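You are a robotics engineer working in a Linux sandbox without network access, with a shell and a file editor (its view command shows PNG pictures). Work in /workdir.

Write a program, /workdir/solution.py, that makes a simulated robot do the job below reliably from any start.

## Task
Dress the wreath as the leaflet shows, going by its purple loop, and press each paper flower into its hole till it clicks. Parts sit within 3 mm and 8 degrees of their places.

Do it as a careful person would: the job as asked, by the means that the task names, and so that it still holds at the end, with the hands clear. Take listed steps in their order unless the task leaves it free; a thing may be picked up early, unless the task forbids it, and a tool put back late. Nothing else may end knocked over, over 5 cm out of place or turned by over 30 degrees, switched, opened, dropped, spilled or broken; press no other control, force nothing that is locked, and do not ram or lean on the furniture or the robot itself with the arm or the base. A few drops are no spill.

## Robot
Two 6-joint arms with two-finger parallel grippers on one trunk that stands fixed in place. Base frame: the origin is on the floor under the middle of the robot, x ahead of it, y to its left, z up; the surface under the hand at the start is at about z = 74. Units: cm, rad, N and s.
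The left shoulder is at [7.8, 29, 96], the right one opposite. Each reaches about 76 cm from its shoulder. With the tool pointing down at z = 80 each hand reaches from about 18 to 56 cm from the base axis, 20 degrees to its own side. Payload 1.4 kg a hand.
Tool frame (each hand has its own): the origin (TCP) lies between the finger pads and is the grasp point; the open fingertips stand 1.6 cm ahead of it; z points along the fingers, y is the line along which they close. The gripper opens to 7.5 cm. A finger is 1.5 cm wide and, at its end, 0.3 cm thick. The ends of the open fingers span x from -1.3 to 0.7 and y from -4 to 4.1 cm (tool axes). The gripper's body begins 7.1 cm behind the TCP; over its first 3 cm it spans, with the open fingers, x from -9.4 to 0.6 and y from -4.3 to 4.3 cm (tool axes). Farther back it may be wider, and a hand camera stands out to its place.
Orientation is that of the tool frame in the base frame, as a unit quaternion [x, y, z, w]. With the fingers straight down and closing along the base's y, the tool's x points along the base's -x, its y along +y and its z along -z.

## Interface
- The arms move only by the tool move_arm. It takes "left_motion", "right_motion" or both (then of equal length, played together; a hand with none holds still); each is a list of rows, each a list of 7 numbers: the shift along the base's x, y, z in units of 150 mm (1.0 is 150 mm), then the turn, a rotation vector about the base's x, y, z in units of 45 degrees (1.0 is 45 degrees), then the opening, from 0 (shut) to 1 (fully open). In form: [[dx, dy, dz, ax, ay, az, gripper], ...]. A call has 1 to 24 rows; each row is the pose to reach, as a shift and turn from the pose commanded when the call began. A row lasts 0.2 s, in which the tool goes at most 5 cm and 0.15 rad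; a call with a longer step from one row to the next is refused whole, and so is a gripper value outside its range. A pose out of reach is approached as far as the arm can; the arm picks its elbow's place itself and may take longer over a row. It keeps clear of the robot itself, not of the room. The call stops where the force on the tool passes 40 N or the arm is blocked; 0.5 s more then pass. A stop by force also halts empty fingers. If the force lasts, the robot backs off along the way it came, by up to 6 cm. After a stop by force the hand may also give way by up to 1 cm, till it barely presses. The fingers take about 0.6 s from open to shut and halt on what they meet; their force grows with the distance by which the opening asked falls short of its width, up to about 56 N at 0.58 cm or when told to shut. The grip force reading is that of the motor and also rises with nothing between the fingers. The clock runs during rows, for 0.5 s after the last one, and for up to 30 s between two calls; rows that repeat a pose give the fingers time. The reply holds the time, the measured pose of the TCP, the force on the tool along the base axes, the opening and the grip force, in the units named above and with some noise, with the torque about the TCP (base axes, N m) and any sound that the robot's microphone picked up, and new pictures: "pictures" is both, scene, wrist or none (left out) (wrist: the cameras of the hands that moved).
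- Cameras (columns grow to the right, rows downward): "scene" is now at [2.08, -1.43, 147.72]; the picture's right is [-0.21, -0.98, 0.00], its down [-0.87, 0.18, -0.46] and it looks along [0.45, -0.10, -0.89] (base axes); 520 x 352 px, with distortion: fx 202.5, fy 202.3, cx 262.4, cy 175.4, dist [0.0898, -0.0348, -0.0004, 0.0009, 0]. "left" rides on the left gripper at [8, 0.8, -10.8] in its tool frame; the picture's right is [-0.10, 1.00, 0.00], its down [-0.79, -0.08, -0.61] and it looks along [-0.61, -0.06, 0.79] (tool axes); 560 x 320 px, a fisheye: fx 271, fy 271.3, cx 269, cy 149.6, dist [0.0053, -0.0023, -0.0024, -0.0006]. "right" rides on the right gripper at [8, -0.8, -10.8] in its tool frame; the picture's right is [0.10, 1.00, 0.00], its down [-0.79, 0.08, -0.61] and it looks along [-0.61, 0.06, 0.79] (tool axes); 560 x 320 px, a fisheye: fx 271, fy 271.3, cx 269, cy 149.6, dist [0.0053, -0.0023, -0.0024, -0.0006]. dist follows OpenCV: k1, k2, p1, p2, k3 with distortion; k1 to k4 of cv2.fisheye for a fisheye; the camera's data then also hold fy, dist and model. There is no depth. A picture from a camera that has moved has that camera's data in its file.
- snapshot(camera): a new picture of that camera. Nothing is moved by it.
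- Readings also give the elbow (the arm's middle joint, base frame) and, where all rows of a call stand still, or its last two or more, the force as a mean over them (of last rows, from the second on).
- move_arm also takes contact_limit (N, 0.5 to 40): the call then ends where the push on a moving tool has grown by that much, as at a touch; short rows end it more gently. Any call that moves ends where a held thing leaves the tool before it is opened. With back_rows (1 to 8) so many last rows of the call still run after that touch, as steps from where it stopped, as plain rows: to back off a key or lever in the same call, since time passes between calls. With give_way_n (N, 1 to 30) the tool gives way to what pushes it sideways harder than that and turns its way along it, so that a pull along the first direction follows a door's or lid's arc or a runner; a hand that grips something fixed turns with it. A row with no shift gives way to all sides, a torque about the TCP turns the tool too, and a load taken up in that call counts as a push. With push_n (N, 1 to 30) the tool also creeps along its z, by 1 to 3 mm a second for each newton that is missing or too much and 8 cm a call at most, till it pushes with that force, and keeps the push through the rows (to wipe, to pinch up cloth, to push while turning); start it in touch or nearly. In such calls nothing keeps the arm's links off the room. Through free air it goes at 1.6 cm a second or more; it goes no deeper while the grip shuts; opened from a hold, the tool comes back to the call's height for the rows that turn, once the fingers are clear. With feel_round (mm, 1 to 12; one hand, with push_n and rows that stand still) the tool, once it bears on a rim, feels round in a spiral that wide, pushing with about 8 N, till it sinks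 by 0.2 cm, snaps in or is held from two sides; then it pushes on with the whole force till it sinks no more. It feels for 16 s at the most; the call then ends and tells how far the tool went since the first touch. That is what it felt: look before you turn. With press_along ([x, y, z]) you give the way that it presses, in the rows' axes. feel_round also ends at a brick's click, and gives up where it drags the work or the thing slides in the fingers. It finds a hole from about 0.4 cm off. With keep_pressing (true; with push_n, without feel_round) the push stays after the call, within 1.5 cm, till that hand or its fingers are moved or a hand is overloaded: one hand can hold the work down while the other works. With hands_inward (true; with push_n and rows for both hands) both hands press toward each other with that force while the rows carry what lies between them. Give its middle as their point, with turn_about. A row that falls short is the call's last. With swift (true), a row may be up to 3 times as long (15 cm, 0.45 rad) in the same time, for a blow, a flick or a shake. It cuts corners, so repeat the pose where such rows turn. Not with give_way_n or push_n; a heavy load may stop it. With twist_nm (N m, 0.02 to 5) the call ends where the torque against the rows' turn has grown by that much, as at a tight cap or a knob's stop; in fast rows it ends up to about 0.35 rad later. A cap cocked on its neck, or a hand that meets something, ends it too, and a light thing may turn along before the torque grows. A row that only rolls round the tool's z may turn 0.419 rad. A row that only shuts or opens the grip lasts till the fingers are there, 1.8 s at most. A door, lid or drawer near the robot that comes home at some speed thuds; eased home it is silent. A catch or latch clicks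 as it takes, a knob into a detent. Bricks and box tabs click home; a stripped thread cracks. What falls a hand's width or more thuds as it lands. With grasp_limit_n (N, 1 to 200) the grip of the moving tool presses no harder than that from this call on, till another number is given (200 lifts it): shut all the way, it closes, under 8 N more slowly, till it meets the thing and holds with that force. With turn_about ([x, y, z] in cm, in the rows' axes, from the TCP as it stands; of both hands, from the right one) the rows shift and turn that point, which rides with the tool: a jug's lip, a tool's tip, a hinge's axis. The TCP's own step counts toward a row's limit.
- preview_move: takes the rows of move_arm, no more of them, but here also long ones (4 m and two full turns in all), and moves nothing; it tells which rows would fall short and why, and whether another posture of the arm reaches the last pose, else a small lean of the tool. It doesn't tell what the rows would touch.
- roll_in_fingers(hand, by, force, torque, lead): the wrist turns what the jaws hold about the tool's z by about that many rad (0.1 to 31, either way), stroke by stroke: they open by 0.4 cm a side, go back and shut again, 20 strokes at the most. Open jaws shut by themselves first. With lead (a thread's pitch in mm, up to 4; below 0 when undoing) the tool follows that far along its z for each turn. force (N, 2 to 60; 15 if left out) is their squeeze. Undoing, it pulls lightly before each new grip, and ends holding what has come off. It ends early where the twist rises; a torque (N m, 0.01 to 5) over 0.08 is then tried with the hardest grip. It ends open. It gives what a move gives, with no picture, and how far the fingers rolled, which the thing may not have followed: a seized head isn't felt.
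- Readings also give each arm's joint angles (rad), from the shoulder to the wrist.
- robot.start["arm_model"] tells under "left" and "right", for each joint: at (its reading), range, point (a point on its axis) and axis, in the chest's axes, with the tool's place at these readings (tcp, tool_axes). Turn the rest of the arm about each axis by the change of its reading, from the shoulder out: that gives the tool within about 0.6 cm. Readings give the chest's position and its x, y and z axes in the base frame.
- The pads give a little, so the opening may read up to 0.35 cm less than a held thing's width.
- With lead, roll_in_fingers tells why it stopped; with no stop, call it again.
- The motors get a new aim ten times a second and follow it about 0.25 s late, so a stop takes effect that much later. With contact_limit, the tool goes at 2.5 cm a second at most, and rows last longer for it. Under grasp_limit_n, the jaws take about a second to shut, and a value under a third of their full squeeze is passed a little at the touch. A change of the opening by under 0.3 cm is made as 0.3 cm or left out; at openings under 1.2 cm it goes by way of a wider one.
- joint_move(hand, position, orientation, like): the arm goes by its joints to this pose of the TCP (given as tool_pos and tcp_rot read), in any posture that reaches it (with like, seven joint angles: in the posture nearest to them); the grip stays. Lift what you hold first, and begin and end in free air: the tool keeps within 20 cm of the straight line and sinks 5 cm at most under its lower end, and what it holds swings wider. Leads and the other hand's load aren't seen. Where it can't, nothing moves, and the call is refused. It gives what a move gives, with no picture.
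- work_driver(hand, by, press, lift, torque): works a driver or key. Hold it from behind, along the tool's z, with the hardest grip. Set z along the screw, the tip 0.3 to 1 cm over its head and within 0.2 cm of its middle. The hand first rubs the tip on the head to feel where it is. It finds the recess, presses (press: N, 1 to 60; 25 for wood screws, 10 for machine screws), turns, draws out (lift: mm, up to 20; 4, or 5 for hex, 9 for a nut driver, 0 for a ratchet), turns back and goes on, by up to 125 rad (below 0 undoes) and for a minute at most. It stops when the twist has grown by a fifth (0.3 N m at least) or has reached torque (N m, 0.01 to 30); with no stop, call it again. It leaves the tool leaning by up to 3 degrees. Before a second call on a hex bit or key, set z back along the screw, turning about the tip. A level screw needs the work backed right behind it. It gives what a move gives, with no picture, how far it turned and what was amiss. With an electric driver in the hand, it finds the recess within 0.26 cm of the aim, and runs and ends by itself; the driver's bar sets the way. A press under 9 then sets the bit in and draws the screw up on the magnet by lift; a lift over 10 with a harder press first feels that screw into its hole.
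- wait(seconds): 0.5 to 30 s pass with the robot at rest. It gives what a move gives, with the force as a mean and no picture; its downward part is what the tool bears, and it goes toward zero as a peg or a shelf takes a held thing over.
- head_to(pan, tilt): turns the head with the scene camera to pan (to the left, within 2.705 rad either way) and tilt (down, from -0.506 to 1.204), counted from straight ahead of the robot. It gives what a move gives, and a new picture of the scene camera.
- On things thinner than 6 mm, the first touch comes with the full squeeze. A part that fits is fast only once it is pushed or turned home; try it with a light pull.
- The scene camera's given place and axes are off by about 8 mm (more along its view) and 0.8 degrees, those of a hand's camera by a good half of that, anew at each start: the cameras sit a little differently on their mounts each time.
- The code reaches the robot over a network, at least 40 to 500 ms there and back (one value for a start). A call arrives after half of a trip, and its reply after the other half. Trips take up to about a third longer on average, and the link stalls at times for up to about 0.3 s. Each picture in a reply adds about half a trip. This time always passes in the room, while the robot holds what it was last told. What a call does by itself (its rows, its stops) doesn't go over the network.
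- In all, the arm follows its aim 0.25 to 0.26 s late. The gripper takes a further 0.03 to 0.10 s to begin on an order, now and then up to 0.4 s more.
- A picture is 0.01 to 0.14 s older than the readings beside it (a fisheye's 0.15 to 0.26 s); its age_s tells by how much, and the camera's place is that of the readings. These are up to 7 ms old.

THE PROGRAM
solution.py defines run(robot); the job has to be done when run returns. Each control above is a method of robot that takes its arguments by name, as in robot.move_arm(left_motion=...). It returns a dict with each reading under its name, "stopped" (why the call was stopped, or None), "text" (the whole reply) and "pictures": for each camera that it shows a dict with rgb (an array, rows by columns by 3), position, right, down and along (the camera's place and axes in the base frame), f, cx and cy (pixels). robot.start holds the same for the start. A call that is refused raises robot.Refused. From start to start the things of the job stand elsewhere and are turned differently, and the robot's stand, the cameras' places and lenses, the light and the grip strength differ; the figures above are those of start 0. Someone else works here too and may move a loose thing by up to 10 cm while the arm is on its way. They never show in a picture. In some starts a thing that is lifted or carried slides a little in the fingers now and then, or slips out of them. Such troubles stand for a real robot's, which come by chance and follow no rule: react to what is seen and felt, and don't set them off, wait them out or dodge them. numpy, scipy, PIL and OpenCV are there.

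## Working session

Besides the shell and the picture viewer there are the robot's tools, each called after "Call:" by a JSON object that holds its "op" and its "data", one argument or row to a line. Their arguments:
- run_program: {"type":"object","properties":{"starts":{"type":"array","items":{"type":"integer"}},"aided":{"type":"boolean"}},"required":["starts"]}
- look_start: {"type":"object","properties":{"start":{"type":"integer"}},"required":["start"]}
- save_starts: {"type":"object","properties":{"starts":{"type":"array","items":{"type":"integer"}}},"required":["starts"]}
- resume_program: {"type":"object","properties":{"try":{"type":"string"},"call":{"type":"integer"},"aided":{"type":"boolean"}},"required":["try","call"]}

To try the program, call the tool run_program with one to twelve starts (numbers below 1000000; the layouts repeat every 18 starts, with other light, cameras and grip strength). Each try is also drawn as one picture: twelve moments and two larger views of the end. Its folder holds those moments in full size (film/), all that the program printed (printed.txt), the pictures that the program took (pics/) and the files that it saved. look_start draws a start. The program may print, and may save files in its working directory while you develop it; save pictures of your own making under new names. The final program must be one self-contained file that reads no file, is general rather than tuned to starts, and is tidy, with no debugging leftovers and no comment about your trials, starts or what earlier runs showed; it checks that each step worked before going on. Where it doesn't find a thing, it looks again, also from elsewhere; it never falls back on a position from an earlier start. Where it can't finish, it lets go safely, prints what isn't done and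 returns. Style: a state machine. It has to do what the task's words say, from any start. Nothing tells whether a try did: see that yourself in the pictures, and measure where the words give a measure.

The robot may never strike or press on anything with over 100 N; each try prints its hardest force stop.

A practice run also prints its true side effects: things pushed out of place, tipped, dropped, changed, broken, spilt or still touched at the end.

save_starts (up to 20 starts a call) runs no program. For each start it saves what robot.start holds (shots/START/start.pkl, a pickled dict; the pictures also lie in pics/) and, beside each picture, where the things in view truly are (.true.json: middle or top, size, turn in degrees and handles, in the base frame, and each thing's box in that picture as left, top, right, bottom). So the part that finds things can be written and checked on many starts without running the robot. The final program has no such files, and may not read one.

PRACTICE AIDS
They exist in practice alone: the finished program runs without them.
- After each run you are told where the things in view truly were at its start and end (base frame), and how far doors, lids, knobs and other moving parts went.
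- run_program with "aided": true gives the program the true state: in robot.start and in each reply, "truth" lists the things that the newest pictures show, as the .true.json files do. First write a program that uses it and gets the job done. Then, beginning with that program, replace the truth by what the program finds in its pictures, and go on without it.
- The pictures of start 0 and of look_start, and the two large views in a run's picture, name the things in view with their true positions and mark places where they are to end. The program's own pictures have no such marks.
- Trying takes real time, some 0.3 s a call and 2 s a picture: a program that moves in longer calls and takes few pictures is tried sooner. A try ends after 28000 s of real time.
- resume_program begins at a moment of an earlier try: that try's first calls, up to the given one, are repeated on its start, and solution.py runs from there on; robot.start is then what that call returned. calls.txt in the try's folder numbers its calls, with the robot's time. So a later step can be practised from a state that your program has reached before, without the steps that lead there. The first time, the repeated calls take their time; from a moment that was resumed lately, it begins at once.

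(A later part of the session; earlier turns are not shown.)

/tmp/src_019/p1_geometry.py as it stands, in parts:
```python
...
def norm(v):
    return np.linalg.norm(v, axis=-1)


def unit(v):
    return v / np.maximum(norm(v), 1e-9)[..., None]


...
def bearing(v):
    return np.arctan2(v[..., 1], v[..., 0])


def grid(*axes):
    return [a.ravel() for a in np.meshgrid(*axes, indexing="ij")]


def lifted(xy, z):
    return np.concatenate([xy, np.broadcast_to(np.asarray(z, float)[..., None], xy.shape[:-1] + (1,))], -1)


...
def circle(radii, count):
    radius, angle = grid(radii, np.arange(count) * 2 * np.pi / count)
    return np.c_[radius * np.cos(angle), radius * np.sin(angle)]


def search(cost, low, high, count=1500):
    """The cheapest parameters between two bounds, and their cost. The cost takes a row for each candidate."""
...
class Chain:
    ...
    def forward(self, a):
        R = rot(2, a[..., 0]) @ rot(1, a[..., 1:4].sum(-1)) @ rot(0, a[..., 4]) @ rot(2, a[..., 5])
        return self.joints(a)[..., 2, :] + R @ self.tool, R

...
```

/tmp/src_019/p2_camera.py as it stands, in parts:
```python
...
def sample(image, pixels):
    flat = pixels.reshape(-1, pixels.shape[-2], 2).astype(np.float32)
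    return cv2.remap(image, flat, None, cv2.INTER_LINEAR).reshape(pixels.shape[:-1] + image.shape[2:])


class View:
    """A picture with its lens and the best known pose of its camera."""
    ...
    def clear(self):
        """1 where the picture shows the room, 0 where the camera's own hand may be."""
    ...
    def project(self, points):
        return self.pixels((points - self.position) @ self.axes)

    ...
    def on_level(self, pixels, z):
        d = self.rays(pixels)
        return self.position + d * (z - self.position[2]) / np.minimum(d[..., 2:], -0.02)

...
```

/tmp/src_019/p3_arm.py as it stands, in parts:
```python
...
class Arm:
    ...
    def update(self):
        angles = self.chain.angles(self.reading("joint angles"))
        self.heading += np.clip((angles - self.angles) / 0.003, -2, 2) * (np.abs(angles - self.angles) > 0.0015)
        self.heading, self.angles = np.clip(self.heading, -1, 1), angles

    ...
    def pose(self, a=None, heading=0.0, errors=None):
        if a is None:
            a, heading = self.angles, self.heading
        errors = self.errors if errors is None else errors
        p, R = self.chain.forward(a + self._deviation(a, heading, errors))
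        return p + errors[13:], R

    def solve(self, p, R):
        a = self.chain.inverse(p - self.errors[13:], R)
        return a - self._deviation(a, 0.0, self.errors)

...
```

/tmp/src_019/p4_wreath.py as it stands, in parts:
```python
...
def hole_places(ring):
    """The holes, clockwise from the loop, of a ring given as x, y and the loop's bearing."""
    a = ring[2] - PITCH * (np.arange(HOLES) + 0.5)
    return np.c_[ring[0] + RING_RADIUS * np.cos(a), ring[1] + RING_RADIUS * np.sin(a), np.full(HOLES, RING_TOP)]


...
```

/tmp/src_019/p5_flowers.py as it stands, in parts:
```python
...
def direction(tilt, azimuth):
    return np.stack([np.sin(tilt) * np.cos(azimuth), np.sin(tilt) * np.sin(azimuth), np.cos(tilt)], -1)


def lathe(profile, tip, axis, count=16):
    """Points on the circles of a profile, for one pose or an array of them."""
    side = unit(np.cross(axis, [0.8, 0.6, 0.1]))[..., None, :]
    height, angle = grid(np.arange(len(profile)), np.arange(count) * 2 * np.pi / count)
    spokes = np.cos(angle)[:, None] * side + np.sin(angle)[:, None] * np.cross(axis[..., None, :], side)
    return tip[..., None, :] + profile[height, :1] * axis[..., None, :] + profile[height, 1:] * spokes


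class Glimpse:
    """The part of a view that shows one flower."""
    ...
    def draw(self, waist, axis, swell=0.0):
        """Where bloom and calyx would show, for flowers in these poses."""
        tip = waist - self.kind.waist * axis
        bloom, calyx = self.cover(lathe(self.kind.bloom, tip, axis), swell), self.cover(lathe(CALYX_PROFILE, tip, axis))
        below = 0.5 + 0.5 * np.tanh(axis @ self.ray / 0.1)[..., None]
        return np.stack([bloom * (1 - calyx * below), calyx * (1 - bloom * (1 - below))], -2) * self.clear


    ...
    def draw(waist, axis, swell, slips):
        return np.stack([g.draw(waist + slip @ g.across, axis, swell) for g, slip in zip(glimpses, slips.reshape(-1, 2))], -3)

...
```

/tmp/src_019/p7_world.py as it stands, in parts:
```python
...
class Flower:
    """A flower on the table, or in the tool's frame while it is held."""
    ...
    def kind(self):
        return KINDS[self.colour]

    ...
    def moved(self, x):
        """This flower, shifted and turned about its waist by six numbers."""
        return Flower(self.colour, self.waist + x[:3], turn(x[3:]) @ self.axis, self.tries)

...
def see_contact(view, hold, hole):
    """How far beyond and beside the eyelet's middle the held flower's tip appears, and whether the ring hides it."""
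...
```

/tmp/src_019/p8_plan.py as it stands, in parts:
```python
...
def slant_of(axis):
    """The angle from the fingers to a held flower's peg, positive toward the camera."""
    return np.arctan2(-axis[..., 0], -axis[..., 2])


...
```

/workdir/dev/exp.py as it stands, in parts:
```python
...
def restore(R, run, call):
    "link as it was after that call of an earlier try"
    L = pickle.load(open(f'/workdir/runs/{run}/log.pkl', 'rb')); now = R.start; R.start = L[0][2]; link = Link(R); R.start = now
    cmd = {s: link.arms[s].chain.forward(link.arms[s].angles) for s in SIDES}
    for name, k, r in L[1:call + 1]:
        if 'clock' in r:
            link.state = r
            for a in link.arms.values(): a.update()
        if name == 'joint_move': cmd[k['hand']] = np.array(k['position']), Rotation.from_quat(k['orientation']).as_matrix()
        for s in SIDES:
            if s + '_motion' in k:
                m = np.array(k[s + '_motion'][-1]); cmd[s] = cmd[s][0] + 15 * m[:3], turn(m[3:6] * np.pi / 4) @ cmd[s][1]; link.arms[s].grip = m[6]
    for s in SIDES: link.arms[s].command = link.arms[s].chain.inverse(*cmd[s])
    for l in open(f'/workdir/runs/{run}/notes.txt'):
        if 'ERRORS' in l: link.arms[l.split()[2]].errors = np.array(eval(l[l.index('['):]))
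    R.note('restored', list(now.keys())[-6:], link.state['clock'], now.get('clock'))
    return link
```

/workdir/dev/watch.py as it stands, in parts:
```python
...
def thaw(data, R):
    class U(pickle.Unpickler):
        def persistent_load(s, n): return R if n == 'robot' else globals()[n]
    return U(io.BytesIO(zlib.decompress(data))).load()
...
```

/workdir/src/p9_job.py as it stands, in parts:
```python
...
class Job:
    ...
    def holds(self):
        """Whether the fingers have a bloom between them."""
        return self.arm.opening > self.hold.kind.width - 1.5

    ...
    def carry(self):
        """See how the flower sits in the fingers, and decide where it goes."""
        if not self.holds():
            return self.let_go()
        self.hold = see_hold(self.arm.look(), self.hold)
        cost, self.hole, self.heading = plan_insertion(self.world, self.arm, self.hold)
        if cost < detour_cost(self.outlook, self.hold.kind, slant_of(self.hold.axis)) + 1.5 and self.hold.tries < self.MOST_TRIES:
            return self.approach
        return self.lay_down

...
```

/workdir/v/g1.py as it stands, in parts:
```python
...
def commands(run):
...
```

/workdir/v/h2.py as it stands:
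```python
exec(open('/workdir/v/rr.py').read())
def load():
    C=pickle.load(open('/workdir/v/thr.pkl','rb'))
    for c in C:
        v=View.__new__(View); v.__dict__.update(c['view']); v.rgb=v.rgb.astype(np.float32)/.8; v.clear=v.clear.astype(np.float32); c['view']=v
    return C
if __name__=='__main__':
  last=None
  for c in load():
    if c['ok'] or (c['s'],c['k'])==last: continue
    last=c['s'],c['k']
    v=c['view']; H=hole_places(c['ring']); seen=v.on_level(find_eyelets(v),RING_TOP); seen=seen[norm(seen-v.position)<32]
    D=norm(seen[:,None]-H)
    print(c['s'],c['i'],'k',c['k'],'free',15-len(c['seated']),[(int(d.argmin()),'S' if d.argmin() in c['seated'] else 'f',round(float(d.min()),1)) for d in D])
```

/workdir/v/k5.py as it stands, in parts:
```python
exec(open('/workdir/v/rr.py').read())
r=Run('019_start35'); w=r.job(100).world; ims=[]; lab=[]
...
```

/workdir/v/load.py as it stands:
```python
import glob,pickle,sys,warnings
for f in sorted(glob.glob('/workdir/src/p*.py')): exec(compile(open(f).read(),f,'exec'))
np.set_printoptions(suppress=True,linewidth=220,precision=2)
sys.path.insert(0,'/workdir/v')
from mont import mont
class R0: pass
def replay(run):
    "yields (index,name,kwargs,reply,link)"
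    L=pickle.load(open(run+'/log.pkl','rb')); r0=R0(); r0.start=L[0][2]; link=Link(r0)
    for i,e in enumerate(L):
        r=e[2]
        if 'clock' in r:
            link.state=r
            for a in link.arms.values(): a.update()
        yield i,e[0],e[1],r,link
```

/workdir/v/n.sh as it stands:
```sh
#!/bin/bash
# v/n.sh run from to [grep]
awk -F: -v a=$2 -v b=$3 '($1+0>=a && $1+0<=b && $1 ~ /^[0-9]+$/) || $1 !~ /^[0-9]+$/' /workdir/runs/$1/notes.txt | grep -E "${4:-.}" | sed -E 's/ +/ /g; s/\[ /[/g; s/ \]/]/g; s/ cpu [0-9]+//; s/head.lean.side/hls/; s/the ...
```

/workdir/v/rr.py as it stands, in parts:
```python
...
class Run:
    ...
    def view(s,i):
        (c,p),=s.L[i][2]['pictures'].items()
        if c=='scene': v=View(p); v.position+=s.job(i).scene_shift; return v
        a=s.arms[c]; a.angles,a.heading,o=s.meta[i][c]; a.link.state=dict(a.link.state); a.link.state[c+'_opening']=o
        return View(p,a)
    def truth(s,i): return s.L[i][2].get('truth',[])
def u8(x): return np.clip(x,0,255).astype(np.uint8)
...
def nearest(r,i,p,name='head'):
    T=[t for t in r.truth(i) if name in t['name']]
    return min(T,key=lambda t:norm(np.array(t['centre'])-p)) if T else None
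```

View /workdir/v/a.png

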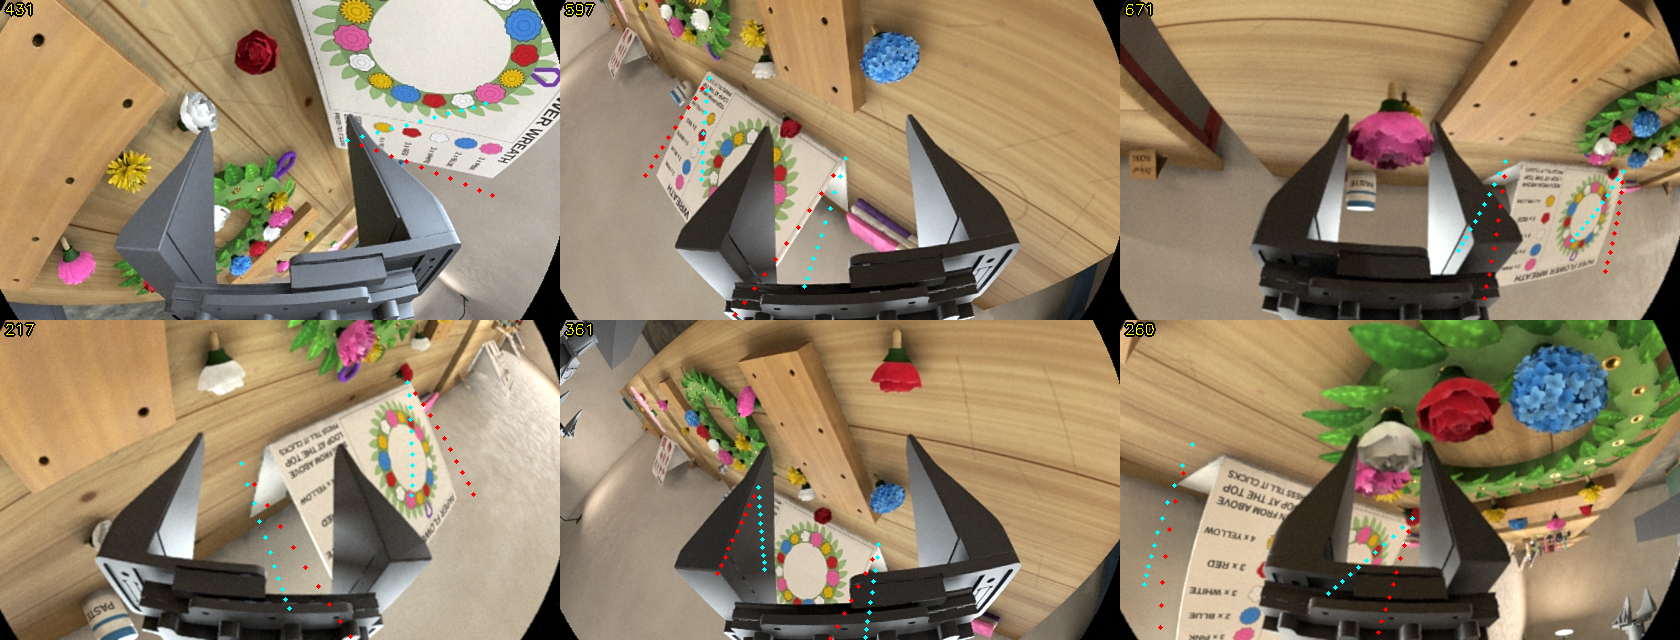

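```bash
cd /workdir; cat > v/k6.py <<'E'
# all takes of a run: outcome, flower displacement; saves carry views
exec(open('/workdir/v/rr.py').read())
import glob
tot=0; out=[]; H=[]
for d in sorted(glob.glob(f'/workdir/runs/{sys.argv[1]}_start*')):
    name=d.split('/')[-1]; r=Run(name); F=r.frozen; N=open(d+'/notes.txt').read().split('\n')
    for (i,n,data),(i2,n2,data2) in zip(F,F[1:]):
        if n in('carry','approach'):
            j=thaw(data,None); k=next((k for k in range(i+1,i2+1) if r.L[k][2].get('pictures')),None)
            if k:
                v=r.view(k); p,M=v.arm.pose(); t=nearest(r,k,p); v.clear; d_=dict(v.__dict__); d_.pop('arm'); d_['rgb']=u8(d_['rgb']*.8); d_['clear']=d_['clear'].astype(np.uint8)
                H.append(dict(s=name[9:],i=k,state=n,view=d_,pose=(p,M),hold=j.hold.__dict__,truth=t,o=v.opening))
        if n!='take': continue
        tot+=1; j=thaw(data,None); f=j.flower
        if n2=='carry' and [x for x in F if x[0]>=i2][1][1]!='survey': continue
        k0=max(k for k in range(i+1) if r.truth(k)); t0=nearest(r,k0,f.waist)
        k1=next((k for k in range(i2+1,len(r.L)) if r.truth(k)),None); T=[t for t in r.truth(k1) if t['name']==t0['name'] and not any(norm(np.array(t['centre'])-u['centre'])<.3 for u in r.truth(k0) if u is not t0)] if k1 else []
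        t1=min(T,key=lambda t:norm(np.array(t['centre'])-t0['centre'])) if T else None
        notes=[re.sub(' +',' ',l.split(':',1)[1]) for l in N if re.match(r'\d+:',l) and i<int(l.split(':')[0])<=i2 and re.search('reach|!!|locate False',l)]
        print(name[9:],i,j.arm.side[0],f.colour,f.waist.round(),'t',t0['tilt'],'cost',round(j.grasp.cost,1),'elbow',j.arm.solve(j.grasp.p,j.grasp.R)[2].round(2),'moved',t1 and ((np.array(t1['centre'])-t0['centre']).round(1),t1['tilt']),' '.join(x[-45:] for x in notes)[:110])
print(tot); pickle.dump(H,open('/workdir/v/holds.pkl','wb')); print(len(H))
E
python3 v/k6.py 019
```

```text
18 48 r white [ 19. -42.  76.] t 63 cost 11.2 elbow 2.42 moved (array([0., 0., 0.]), 63) obot's body; short by 0.4 cm and 0.017 rad)"]  robot's body; short by 0.4 cm and 0.0 rad)"]  reach [-0.86 0.35
18 62 r white [ 19. -42.  76.] t 63 cost 12.9 elbow 2.03 moved (array([0., 0., 0.]), 63)  robot's body; short by 0.9 cm and 0.0 rad)"]  reach [-0.07 0.03 0.86]
19 67 l yellow [ 21. -23.  77.] t 0 cost 4.2 elbow 0.82 moved (array([-1.5, -4.5,  0.1]), 145) 9 0.4 ] [ 0.39 -0.19 0.21] [ 0.47 -0.25 0.26]
19 179 r red [ 35. -42.  76.] t 63 cost 2.8 elbow 1.9 moved (array([0., 0., 0.]), 63) .02 0.85] [-0.08 -0. 0.8 ] [ 0.08 -0.06 0.85]
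20 130 l red [24. 22. 76.] t 63 cost 8.8 elbow 1.98 moved (array([1.7, 0.6, 0. ]), 64)  reach [-0.06 0.13 0.03]
20 683 r yellow [ 72. -39.  77.] t 0 cost 21.0 elbow 0.29 moved (array([4.5, 4.6, 0. ]), 180) 81 0.16] [-0.26 -0.18 0.11] [-0.05 0.23 0.17]
21 146 l yellow [45. 48. 76.] t 180 cost 11.9 elbow 1.46 moved (array([0., 0., 0.]), 180) 8.5 76.2] truth chrys [45.1, 48.6, 76.2] t180
21 155 l yellow [45. 49. 76.] t 180 cost 11.8 elbow 1.26 moved (array([0., 0., 0.]), 180) 8.6 76.3] truth chrys [45.1, 48.6, 76.2] t180
22 233 l pink [71. 23. 77.] t 0 cost 2.4 elbow 0.47 moved (array([0., 0., 0.]), 0)  reach [-0.16 -0.17 0.01] [ 0.72 -0.35 0.19]
22 247 l pink [71. 23. 77.] t 0 cost 2.3 elbow 0.45 moved (array([ 2. ,  0.8, -1. ]), 56)  reach [0. 0.25 0.02] [-0.13 -0.01 0.13]
22 809 l pink [74. 23. 76.] t 56 cost 10.7 elbow 0.44 moved (array([ 2.4, -2.7,  0. ]), 56)  reach [ 0.09 -0.18 -0.02] [ 0.12 -0.08 0.07]
22 824 l pink [77. 22. 76.] t 56 cost 13.3 elbow 0.36 moved (array([1. , 0.2, 0. ]), 56)  reach [0.03 0.3 0.1 ] [0.19 0.28 0.2 ]
24 211 r pink [ 59. -46.  77.] t 0 cost 1.1 elbow 0.66 moved (array([0., 0., 0.]), 0)  reach [ 0. -0.22 0.17] [ 0.32 -0.28 0.69]
25 156 l red [31. 16. 76.] t 63 cost 3.7 elbow 1.89 moved (array([ 0. , -0.1,  0. ]), 64)  0.46 0.73] [0.19 0.58 0.71] [1.46 1.32 0.35]
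25 594 r pink [ 69. -55.  77.] t 0 cost 4.8 elbow 0.39 moved (array([-0.3,  0.1, -1. ]), 56)  reach [-0.06 -0.17 -0.01] [-0.02 0.03 0.1 ]
27 194 r yellow [ 46. -54.  77.] t 0 cost 1.8 elbow 1.45 moved (array([-4.1, -2. , -0.7]), 51)  reach [-0.22 0.14 0.19] [0.04 0.11 0.2 ]
27 453 l blue [71. 19. 77.] t 0 cost 5.7 elbow 0.38 moved (array([0., 0., 0.]), 0)  -0.17] [ 0.42 0.44 -0.14] [-0.64 -0.3 -0.27]
27 469 l blue [73. 19. 76.] t 0 cost 15.0 elbow 0.65 moved (array([0., 0., 0.]), 0) 
31 353 l yellow [ 20. -19.  77.] t 0 cost 7.0 elbow 0.65 moved (array([0., 0., 0.]), 0)  robot's body; short by 0.9 cm and 0.0 rad)"]  reach [0.13 0.16 1.4 ]
31 787 l red [18. -9. 76.] t 63 cost 25.3 elbow 1.4 moved (array([0., 0., 0.]), 63) .04 0.68] [0.01 0.15 0.66] [ 0.12 -0.06 0.72]
31 802 r red [18. -8. 76.] t 63 cost 22.3 elbow 1.62 moved (array([0., 0., 0.]), 63) 13 1.16] [-0.59 -0.09 1.07] [-0.64 -0.1 1.24]
31 878 l red [18. -9. 76.] t 63 cost 24.7 elbow 1.09 moved (array([0., 0., 0.]), 63) 0.31 1.8 ] [-0.05 0.46 1.63] [ 0.19 -0. 1.68]
31 893 r red [18. -8. 76.] t 63 cost 23.9 elbow 1.85 moved (array([-12. ,  -1.3, -58.9]), 180)  reach [ 0.06 0.22 -0. ] [0.13 0.01 0.03]  !! move_arm ['heard: thud']
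32 53 r yellow [ 20. -21.  77.] t 0 cost 6.6 elbow 2.39 moved (array([ 1. , -4.9,  0. ]), 180)  reach [-0.13 -0.05 0.14] [-0.1 0.01 0.19]
35 431 l red [62.  6. 76.] t 63 cost 15.0 elbow 0.83 moved (array([3.5, 1. , 0. ]), 64)  reach [-0.15 0.14 0.19] [0.07 0.16 0.24] the commanded pose is now the measured one []
35 893 r yellow [ 47. -40.  78.] t 52 cost 4.1 elbow 0.74 moved (array([0., 0., 0.]), 52) 25 -0.08] [ 0.12 0.09 -0.1 ] [0.32 0.44 1.14]
262
803
```

```bash
cd /workdir; cat > v/k7.py <<'E'
exec(open('/workdir/v/rr.py').read())
import glob
out=[]
for d in sorted(glob.glob(f'/workdir/runs/019_start*')):
    name=d.split('/')[-1]; r=Run(name); F=r.frozen
    for (i,n,data),(i2,n2,data2) in zip(F,F[1:]):
        if n!='take': continue
        j=thaw(data,None); f=j.flower; k=next(k for k in range(i+1,i2+1) if r.L[k][2].get('pictures')); v=r.view(k)
        G=j.glimpses+[Glimpse(v,f.colour,f.waist)]
        if not G[-1].good: continue
        j2=thaw(data2,None)
        out.append(dict(s=name[9:],i=k,G=[g.__dict__|{'kind':None} for g in G],colour=f.colour,waist=j2.flower.waist,axis=j2.flower.axis if j2.flower.axis is not None else f.axis,reach=norm((f.waist-j.arm.chain.base)[:2]),truth=nearest(r,k,f.waist),ok=n2=='carry',pose=v.arm.pose(),side=j.arm.side))
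pickle.dump(out,open('/workdir/v/takes.pkl','wb'))
E
python3 v/k7.py; cat > v/k8.py <<'E'
exec(open('/workdir/v/rr.py').read())
def load():
    T=pickle.load(open('/workdir/v/takes.pkl','rb'))
    for t in T:
        G=[]
        for d in t['G']:
            g=Glimpse.__new__(Glimpse); g.__dict__.update(d); g.kind=KINDS[t['colour']]; G.append(g)
        t['G']=G
    return T
if __name__=='__main__':
    T=load(); A=[]
    for t in T:
        D=[]
        for g in t['G']:
            x=least_squares(lambda x:(g.draw(t['waist']+x[:3],unit(t['axis']+x[3:]))-g.seen).ravel().tolist()+list(x[3:]*10),np.zeros(6),max_nfev=15).x
            D+=[x[:3]@g.ray,g.range]
        t['D']=D; A.append(D+[t['reach']])
    A=np.array(A); pickle.dump(A,open('/workdir/v/k8.pkl','wb'))
    C=np.array([t['colour'] for t in T]); S=np.array([t['s'] for t in T]); U=np.array([t['truth']['tilt'] for t in T])
    for c in KINDS:
        for nm,u in(('up',U<20),('ly',(U>20)&(U<80)),('ot',U>80)):
            m=(C==c)&u&(A[:,6]<58)
            if m.sum(): print(c,nm,m.sum(),'mean',A[m][:,[0,2,4]].mean(0),'sd',A[m][:,[0,2,4]].std(0),'range',A[m][:,[1,3,5]].mean(0).round())
    for s in sorted(set(S)): m=(S==s)&(A[:,6]<58); print(s,A[m,4].mean().round(2),A[m,4].std().round(2),end=' | ')
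    print()
    for t in T:
        if t['reach']>60: print(t['s'],t['i'],t['colour'],t['truth']['tilt'],round(t['reach']),np.round(t['D'][::2],1),t['ok'],'err along ray',((t['waist']+(t['G'][0].kind.height/2-t['G'][0].kind.waist)*t['axis']-t['truth']['centre'])@t['G'][2].ray).round(1))
E
python3 v/k8.py
```

```text
red up 2 mean [-0.02 -0.1   0.11] sd [0.09 0.17 0.22] range [21. 20. 19.]
red ly 46 mean [0.15 0.33 0.09] sd [0.28 0.31 0.24] range [20. 19. 20.]
red ot 8 mean [-0.23  0.42  0.24] sd [0.94 0.53 0.67] range [20. 20. 20.]
white up 3 mean [-0.73 -0.74 -0.51] sd [0.19 0.28 0.36] range [20. 19. 19.]
white ly 41 mean [-0.87 -0.86 -0.85] sd [0.37 0.95 0.35] range [20. 19. 20.]
white ot 6 mean [-1.13 -1.05 -0.76] sd [0.35 0.42 0.4 ] range [20. 20. 19.]
pink up 28 mean [ 0.1  -0.05 -0.03] sd [0.29 0.44 0.41] range [20. 20. 19.]
pink ly 11 mean [ 0.09 -0.18 -0.1 ] sd [0.49 0.48 0.41] range [20. 19. 20.]
blue up 16 mean [-0.31 -0.1   0.07] sd [0.18 0.3  0.32] range [20. 20. 19.]
blue ly 4 mean [-0.03 -0.02 -0.04] sd [0.29 0.29 0.25] range [20. 20. 21.]
yellow up 40 mean [1.4  1.43 1.27] sd [0.61 0.89 0.94] range [20. 19. 19.]
yellow ly 17 mean [0.96 1.34 0.94] sd [0.55 0.51 0.5 ] range [20. 19. 20.]
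yellow ot 13 mean [0.52 0.67 1.93] sd [0.54 0.83 2.78] range [20. 20. 19.]
18 0.13 1.0 | 19 -0.01 0.65 | 20 -0.02 0.73 | 21 0.97 2.41 | 22 0.1 0.71 | 24 -0.06 0.87 | 25 -0.16 0.83 | 26 0.48 0.92 | 27 0.37 1.18 | 31 0.13 0.84 | 32 0.31 0.83 | 35 0.54 1.05 | 
20 685 yellow 0 67 [1.1 1.8 2.6] False err along ray -0.4
22 235 pink 0 66 [0.3 0.3 1.1] False err along ray -0.5
22 249 pink 0 66 [0.3 1.2 0.5] False err along ray -0.6
22 302 yellow 0 62 [2.  1.3 1.2] True err along ray -0.3
22 687 red 63 63 [-0.2 -0.  -0.2] True err along ray 0.1
22 811 pink 56 68 [0.3 0.  0.6] False err along ray -1.2
22 826 pink 56 71 [-0.3 -0.2  0.7] False err along ray -1.5
22 842 pink 56 72 [0.8 0.2 0.5] True err along ray -1.5
24 173 yellow 0 66 [0.9 0.9 0.7] True err along ray -0.7
24 400 blue 0 61 [0.  0.7 0.4] True err along ray -0.5
25 421 blue 0 63 [-0.5 -0.1 -0.2] True err along ray 0.2
25 527 pink 0 66 [0.3 0.7 0.8] True err along ray -0.3
25 596 pink 0 68 [-0.1 -0.  -0.1] False err along ray -0.2
25 610 pink 56 68 [0.3 0.2 0.6] True err along ray -0.5
25 702 yellow 0 62 [1.3 1.  1.2] True err along ray -0.4
26 260 yellow 0 69 [2.6 2.3 3. ] True err along ray -0.3
27 323 red 63 60 [0.6 0.4 0.9] True err along ray 0.4
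27 455 blue 0 66 [-0.2 -0.2 -0.6] False err along ray 0.7
27 471 blue 0 67 [0.3 2.3 3.3] False err along ray -1.3
27 701 blue 0 67 [0.6 1.2 1. ] True err along ray -0.8
35 400 white 63 61 [-1.4 -1.1 -0.9] True err along ray 0.0
35 434 red 63 61 [0.3 0.4 0.7] False err along ray -1.0
```

```bash
cd /workdir; cat > v/k9.py <<'E'
exec(open('/workdir/v/g1.py').read().split("def plot")[0])
for name in sys.argv[1:]:
    print('==',name); out={'left':[],'right':[]}
    for i,s,a,b,e,rows,r in commands(name):
        if np.abs(e-np.array([1.25*a.sense,-.1,1.5,1.5,0,0])).max()<.1 and len(rows)>4:
            p,M=a.chain.forward(rows[-1]); out[s].append((i,(rows[-1]-e)*1000))
    for s,o in out.items():
        print(s,[(o[k][0],np.median([x[1] for x in o[k:k+6]],0).round().astype(int).tolist()) for k in range(0,len(o),6)])
E
python3 v/k9.py 019_start35 019_start24; W=250 v/n.sh 019_start35 434 443 | grep -v '^ \['; python3 - <<'E'
import pickle
L=pickle.load(open('/workdir/runs/019_start35/log.pkl','rb'))
for i in range(436,442): n,k,r=L[i]; print(i,n,{a:(b if 'motion' not in a else len(b)) for a,b in k.items()},r.get('stopped'),r.get('left_tool_pos'),r.get('left_opening'))
E
```

```text
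== 019_start35
left [(2, [7, -18, 11, 14, 16, -4]), (455, [9, -18, 14, 15, -9, 23]), (497, [6, -16, 7, 17, -11, 15]), (541, [7, -16, 10, 18, -12, 18]), (583, [7, -21, 17, 14, -11, -14]), (1023, [8, -21, 22, 11, -12, -17])]
right [(4, [-9, -13, -16, 20, 9, 12]), (212, [-11, -17, 14, 14, 14, -3]), (450, [-13, -24, 11, 26, 25, -34]), (494, [-10, -22, 5, 20, 24, -29]), (536, [-15, -20, 0, 22, 24, -33]), (580, [-12, -28, 23, 18, 24, -33]), (903, [-22, -23, 23, -6, -7, 3])]
== 019_start24
left [(2, [7, -16, 13, 12, 2, 12]), (365, [6, -13, 1, 20, 4, 0]), (694, [1, -9, 11, 15, -18, 14])]
right [(4, [-7, -16, 9, 14, -13, 4]), (347, [-8, -21, 13, 18, 12, 7])]
434: fit t 61 [61.91 5.93 75.27] slip [-0.02 0.03 -0.01] like 1.02
434: locate True 3 red [61.3 5.8 75.6] t63 az112 tries 0.25 centre [61.8 4.7 75.] truth rose [62.8, 5.7, 75.2] t63
434: grasp left cost 14.81 hls [22, 43, -6] [7.2 0.08 0.94] slant 42 skew 57 gap 0.34 0
437: reach [-0.15 0.14 0.19] [0.07 0.16 0.24]
438: !! move_arm stopped in row 1 (left hand): the held thing left the tool;  []
441: SURVEY clock 1144.7 left red [61.3 5.8 75.6] ? tries 1.25 hole 12
443: seated 8 missing 0 ring [41.82 -12.99 -0.01] boards [41.75 -41.25 0. 42. 15.25 -0.]
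443: ghost red [18.2 -60.2 76.8] ? tries 0
443: INSPECT clock 1151.4 right red [18.2 -60.2 76.8] ? tries 0 hole 12
436 move_arm {'left_motion': 13} None [61.17, 5.39, 77.26] 7.2
437 move_arm {'left_motion': 4} None [61.27, 5.44, 77.5] 7.2
438 move_arm {'left_motion': 7, 'grasp_limit_n': 20} stopped in row 1 (left hand): the held thing left the tool; the commanded pose is now the measured one [61.32, 5.31, 77.69] 0.0
439 joint_move {'hand': 'left', 'position': [61.329203697656396, 5.3289469878519675, 77.7258174447675], 'orientation': [-0.23104777904997226, 0.8869588838625196, 0.05404125638519717, 0.3962327658608482]} None [61.32, 5.31, 77.69] 0.0
440 move_arm {'left_motion': 3} None [61.3, 5.28, 77.69] 1.11
441 move_arm {'left_motion': 8} None [61.42, 5.54, 85.17] 1.11
```

```bash
cd /workdir; cat > v/k10.py <<'E'
exec(open('/workdir/v/d2.py').read().split("def greenness")[0])
def locate_eyelet(view, hole, tip, axis, reach):
    r, g, _ = cv2.split(view.rgb)
    green = np.clip(10 * (g - r) / (g + r + 10), 0, 1)
    image = np.dstack([green, 1 - green])
    for profile in (PEG_PROFILE + [-0.05, 0.06], np.vstack([PEG_PROFILE[2:] + [0, 0.06], COLLAR_PROFILE]), CALYX_PROFILE):
        cv2.fillConvexPoly(image, cv2.convexHull(view.project(lathe(profile, tip, axis)).round().astype(np.int32)), (0, 0))
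    spots = lifted(np.stack(grid(*[np.arange(-reach, reach, 0.04)] * 2), -1), 0)
    spots = spots[norm(spots) < reach]
    rings = sample(image, view.project(hole + spots[:, None] + lifted(circle([0.75, 0.53, 0.15], 24), 0))).reshape(-1, 3, 24, 2)
    fit = (rings[:, 0, :, 0] * rings[:, 1, :, 1]).mean(1) * (1 - rings[:, 2, :, 0].mean(1))
    best = np.argmax(fit - 0.03 * norm(spots) ** 2)
    return hole + spots[best], fit[best]
if __name__=='__main__':
    import time
    C=load(); D=[]; t0=time.time()
    for c in C:
        v,h=c['view'],c['hold']; p,M=c['pose']; tip=p+M@h.tip; old=see_contact(v,h,c['hole']); m,s=locate_eyelet(v,c['hole'],tip,M@h.axis,.9)
        new=((v.on_level(v.project(tip),m[2])-m)@rot(2,bearing(c['hole']-v.position)))[:2]; D.append([*(new-old[:2]),s,c['z']])
    D=np.array(D); print(len(D),np.percentile(D,[0,1,5,25,50,75,95,99,100],axis=0).T,time.time()-t0)
    for c,d in zip(C,D):
        if norm(d[:2])>.2: print(c['s'],c['i'],d)
    exec(open('/workdir/v/h2.py').read().split("if __name")[0].split('\n',1)[1]); new=locate_eyelet
    sys.argv=['',.7,.58]; exec(open('/workdir/v/h3.py').read().split("if __name")[0].split('\n',1)[1]); D=[]; t0=time.time()
    for c in load():
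        H=hole_places(c['ring']); f=Flower(*c['held']); m,s,_=locate_eyelet(c['view'],H[c['k']],f.tip,f.axis); m2,s2=new(c['view'],H[c['k']],f.tip,f.axis,1.8); D.append([norm(m-m2),s,s2])
    D=np.array(D); ok=D[:,1]>.4; print(np.percentile(D[ok],[0,1,5,50,95,99,100],axis=0).T,np.percentile(D[~ok],[0,50,90,100],axis=0).T,time.time()-t0)
E
python3 v/k10.py
```

```text
263 [[-0.21 -0.1  -0.04  0.    0.02  0.05  0.09  0.16  0.49]
 [-0.58 -0.16 -0.03 -0.01  0.    0.02  0.04  0.07  0.11]
 [ 0.06  0.18  0.28  0.41  0.52  0.67  0.81  0.89  0.96]
 [-1.3  -1.3  -1.05 -0.7  -0.3  -0.05  0.    0.    0.25]] 5.8550310134887695
014/6 105 [ 0.21  0.04  0.26 -1.15]
016/11 191 [ 0.49 -0.    0.54 -0.1 ]
016/12 261 [ 0.01 -0.58  0.35 -1.1 ]
016/15 149 [-0.21 -0.16  0.23 -1.  ]Traceback (most recent call last):
  File "/workdir/v/k10.py", line 24, in <module>
    sys.argv=['',.7,.58]; exec(open('/workdir/v/h3.py').read().split("if __name")[0].split('\n',1)[1]); D=[]; t0=time.time()
                               ~~~~~~~~~~~~~~~~~~~~~~~~~~~~~~~~~~~~~~~~~~~~~~~~~~~~~~~~~~~~~~~~~~~^^^
IndexError: list index out of range
```

```bash
cd /workdir; sed -i "s#exec(open('/workdir/v/h3.py').read().split(\"if __name\")\[0\].split('\\\\n',1)\[1\])#exec(open('/workdir/v/h3.py').read().split('\\\\n',1)[1].split(\"if __name\")[0])#" v/k10.py; python3 v/k10.py | tail -8
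```

```text
016/11 191 [ 0.49 -0.    0.54 -0.1 ]
016/12 261 [ 0.01 -0.58  0.35 -1.1 ]
016/15 149 [-0.21 -0.16  0.23 -1.  ]
[[0.   0.   0.   0.   0.06 0.08 0.09]
 [0.41 0.45 0.51 0.75 0.87 0.89 0.9 ]
 [0.46 0.49 0.54 0.85 0.98 0.99 1.  ]] [[0.   0.   0.08 1.68]
 [0.   0.28 0.37 0.38]
 [0.   0.3  0.41 0.42]] 55.520989418029785
```

```bash
cd /workdir; cat > v/k11.py <<'E'
exec(open('/workdir/v/rr.py').read())
class A:
    def __init__(s,p): s.p=p
    def pose(s): return s.p
def load(state='carry'):
    H=pickle.load(open('/workdir/v/holds.pkl','rb')); out=[]; last=None
    for c in H:
        key=(c['s'],c['hold']['colour'],round(c['o'],1))
        if c['state']!=state or key==last: continue
        last=key
        v=View.__new__(View); v.__dict__.update(c['view']); v.rgb=v.rgb.astype(np.float32)/.8; v.clear=v.clear.astype(np.float32); v.arm=A(c['pose']); c['view']=v; c['hold']=Flower(**c['hold']); out.append(c)
    return out
def see_bloom2(view, hold):
    p, R = view.arm.pose()
    glimpse = Glimpse(view, hold.colour, p + R @ hold.waist, reaches=[0])
    hold = hold.moved(np.r_[0, -hold.waist[1], 0, 0, 0, 0])
    def misses(x, start, firm):
        flower = start.moved(x)
        return np.r_[(glimpse.draw(p + R @ flower.waist, R @ flower.axis) - glimpse.seen).ravel(), x * [7, 50, 7, 10, firm, 10]]
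    a=least_squares(misses, np.zeros(6), args=(hold,36), max_nfev=15, ftol=1e-3); h1=hold.moved(a.x)
    count = np.arange(300); axes = direction(np.arccos(1 - count / 149.5), 2.4 * count)
    costs = ((glimpse.draw(p + R @ h1.waist, axes@R.T) - glimpse.seen) ** 2).sum((1, 2)) + 5*(1-axes@hold.axis)
    s=Flower(hold.colour,h1.waist,axes[costs.argmin()]); b=least_squares(misses, np.zeros(6), args=(s,10), max_nfev=15, ftol=1e-3); h2=s.moved(b.x)
    def like(h): d=glimpse.draw(p + R @ h.waist, R @ h.axis); return ((d*glimpse.seen).sum(-1)/(d*d+1e-3).sum(-1)), ((d-glimpse.seen)**2).sum()
    return h1,h2,like(h1),like(h2)
if __name__=='__main__':
    H=load(); out=[]
    for c in H:
        h1,h2,l1,l2=see_bloom2(c['view'],c['hold']); M=c['pose'][1]; t=lambda h:deg(np.arccos((M@h.axis)[2]))
        out.append((c,h1,h2,l1,l2))
        if abs(t(h1)-c['truth']['tilt'])>14 or l1[1]-l2[1]>12 and h1.axis@h2.axis<.95 or l1[0][0]<.75: print(c['s'],c['i'],c['hold'].colour,'o',c['o'],'true',c['truth']['tilt'],'local',t(h1),deg(slant_of(h1.axis)),deg(np.arcsin(h1.axis[1])),l1[0],round(l1[1]),'global',t(h2),deg(slant_of(h2.axis)),deg(np.arcsin(h2.axis[1])),l2[0],round(l2[1]))
    print(len(out),np.percentile([o[3][0][0] for o in out],[0,1,5,50]),np.percentile([o[3][1] for o in out],[5,50,95,99]))
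E
python3 v/k11.py
```

```text
18 760 white o 3.42 true 62 local 58 -53 58 [0.86 0.82] 57 global 82 -55 -76 [0.98 0.  ] 31
19 330 yellow o 3.64 true 0 local 3 33 -2 [0.74 0.83] 81 global 10 41 -4 [0.79 0.62] 74
19 406 yellow o 3.67 true 10 local 3 34 3 [0.73 0.94] 38 global 13 45 7 [0.82 0.6 ] 25
19 588 white o 3.53 true 22 local 17 49 2 [1.04 1.14] 200 global 58 -26 5 [1.01 0.  ] 162
19 938 white o 3.53 true 178 local 178 -131 0 [0.99 0.44] 173 global 128 -80 -4 [0.92 1.04] 152
22 849 pink o 4.22 true 56 local 54 111 2 [0.63 0.74] 87 global 52 108 4 [0.64 0.74] 83
24 360 white o 3.31 true 65 local 100 -66 -1 [0.97 0.  ] 47 global 64 -25 -34 [0.98 0.  ] 40
26 352 white o 3.56 true 1 local 1 30 0 [0.98 0.98] 147 global 62 -31 -8 [0.96 0.  ] 108
26 472 white o 3.56 true 64 local 63 -56 1 [0.54 0.  ] 57 global 92 -87 76 [0.63 0.  ] 38
27 216 yellow o 3.67 true 52 local 51 33 -14 [0.84 0.27] 28 global 56 39 9 [0.92 0.55] 15
27 602 yellow o 3.7 true 1 local 3 38 -4 [0.71 0.74] 39 global 10 46 -7 [0.78 0.56] 32
31 375 yellow o 3.51 true 34 local 2 -33 -6 [0.9 0. ] 15 global 42 -28 -47 [0.94 0.  ] 11
35 56 red o 3.03 true 63 local 63 39 6 [0.37 0.1 ] 108 global 65 40 27 [0.38 0.49] 97
35 278 red o 4.29 true 57 local 63 32 -9 [0.48 0.31] 95 global 76 47 4 [0.52 0.3 ] 85
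35 875 yellow o 3.18 true 52 local 5 32 7 [0.79 0.31] 46 global 52 21 53 [0.87 1.14] 18
238 [0.37 0.57 0.78 0.98] [  8.38  16.24  94.94 163.76]
```

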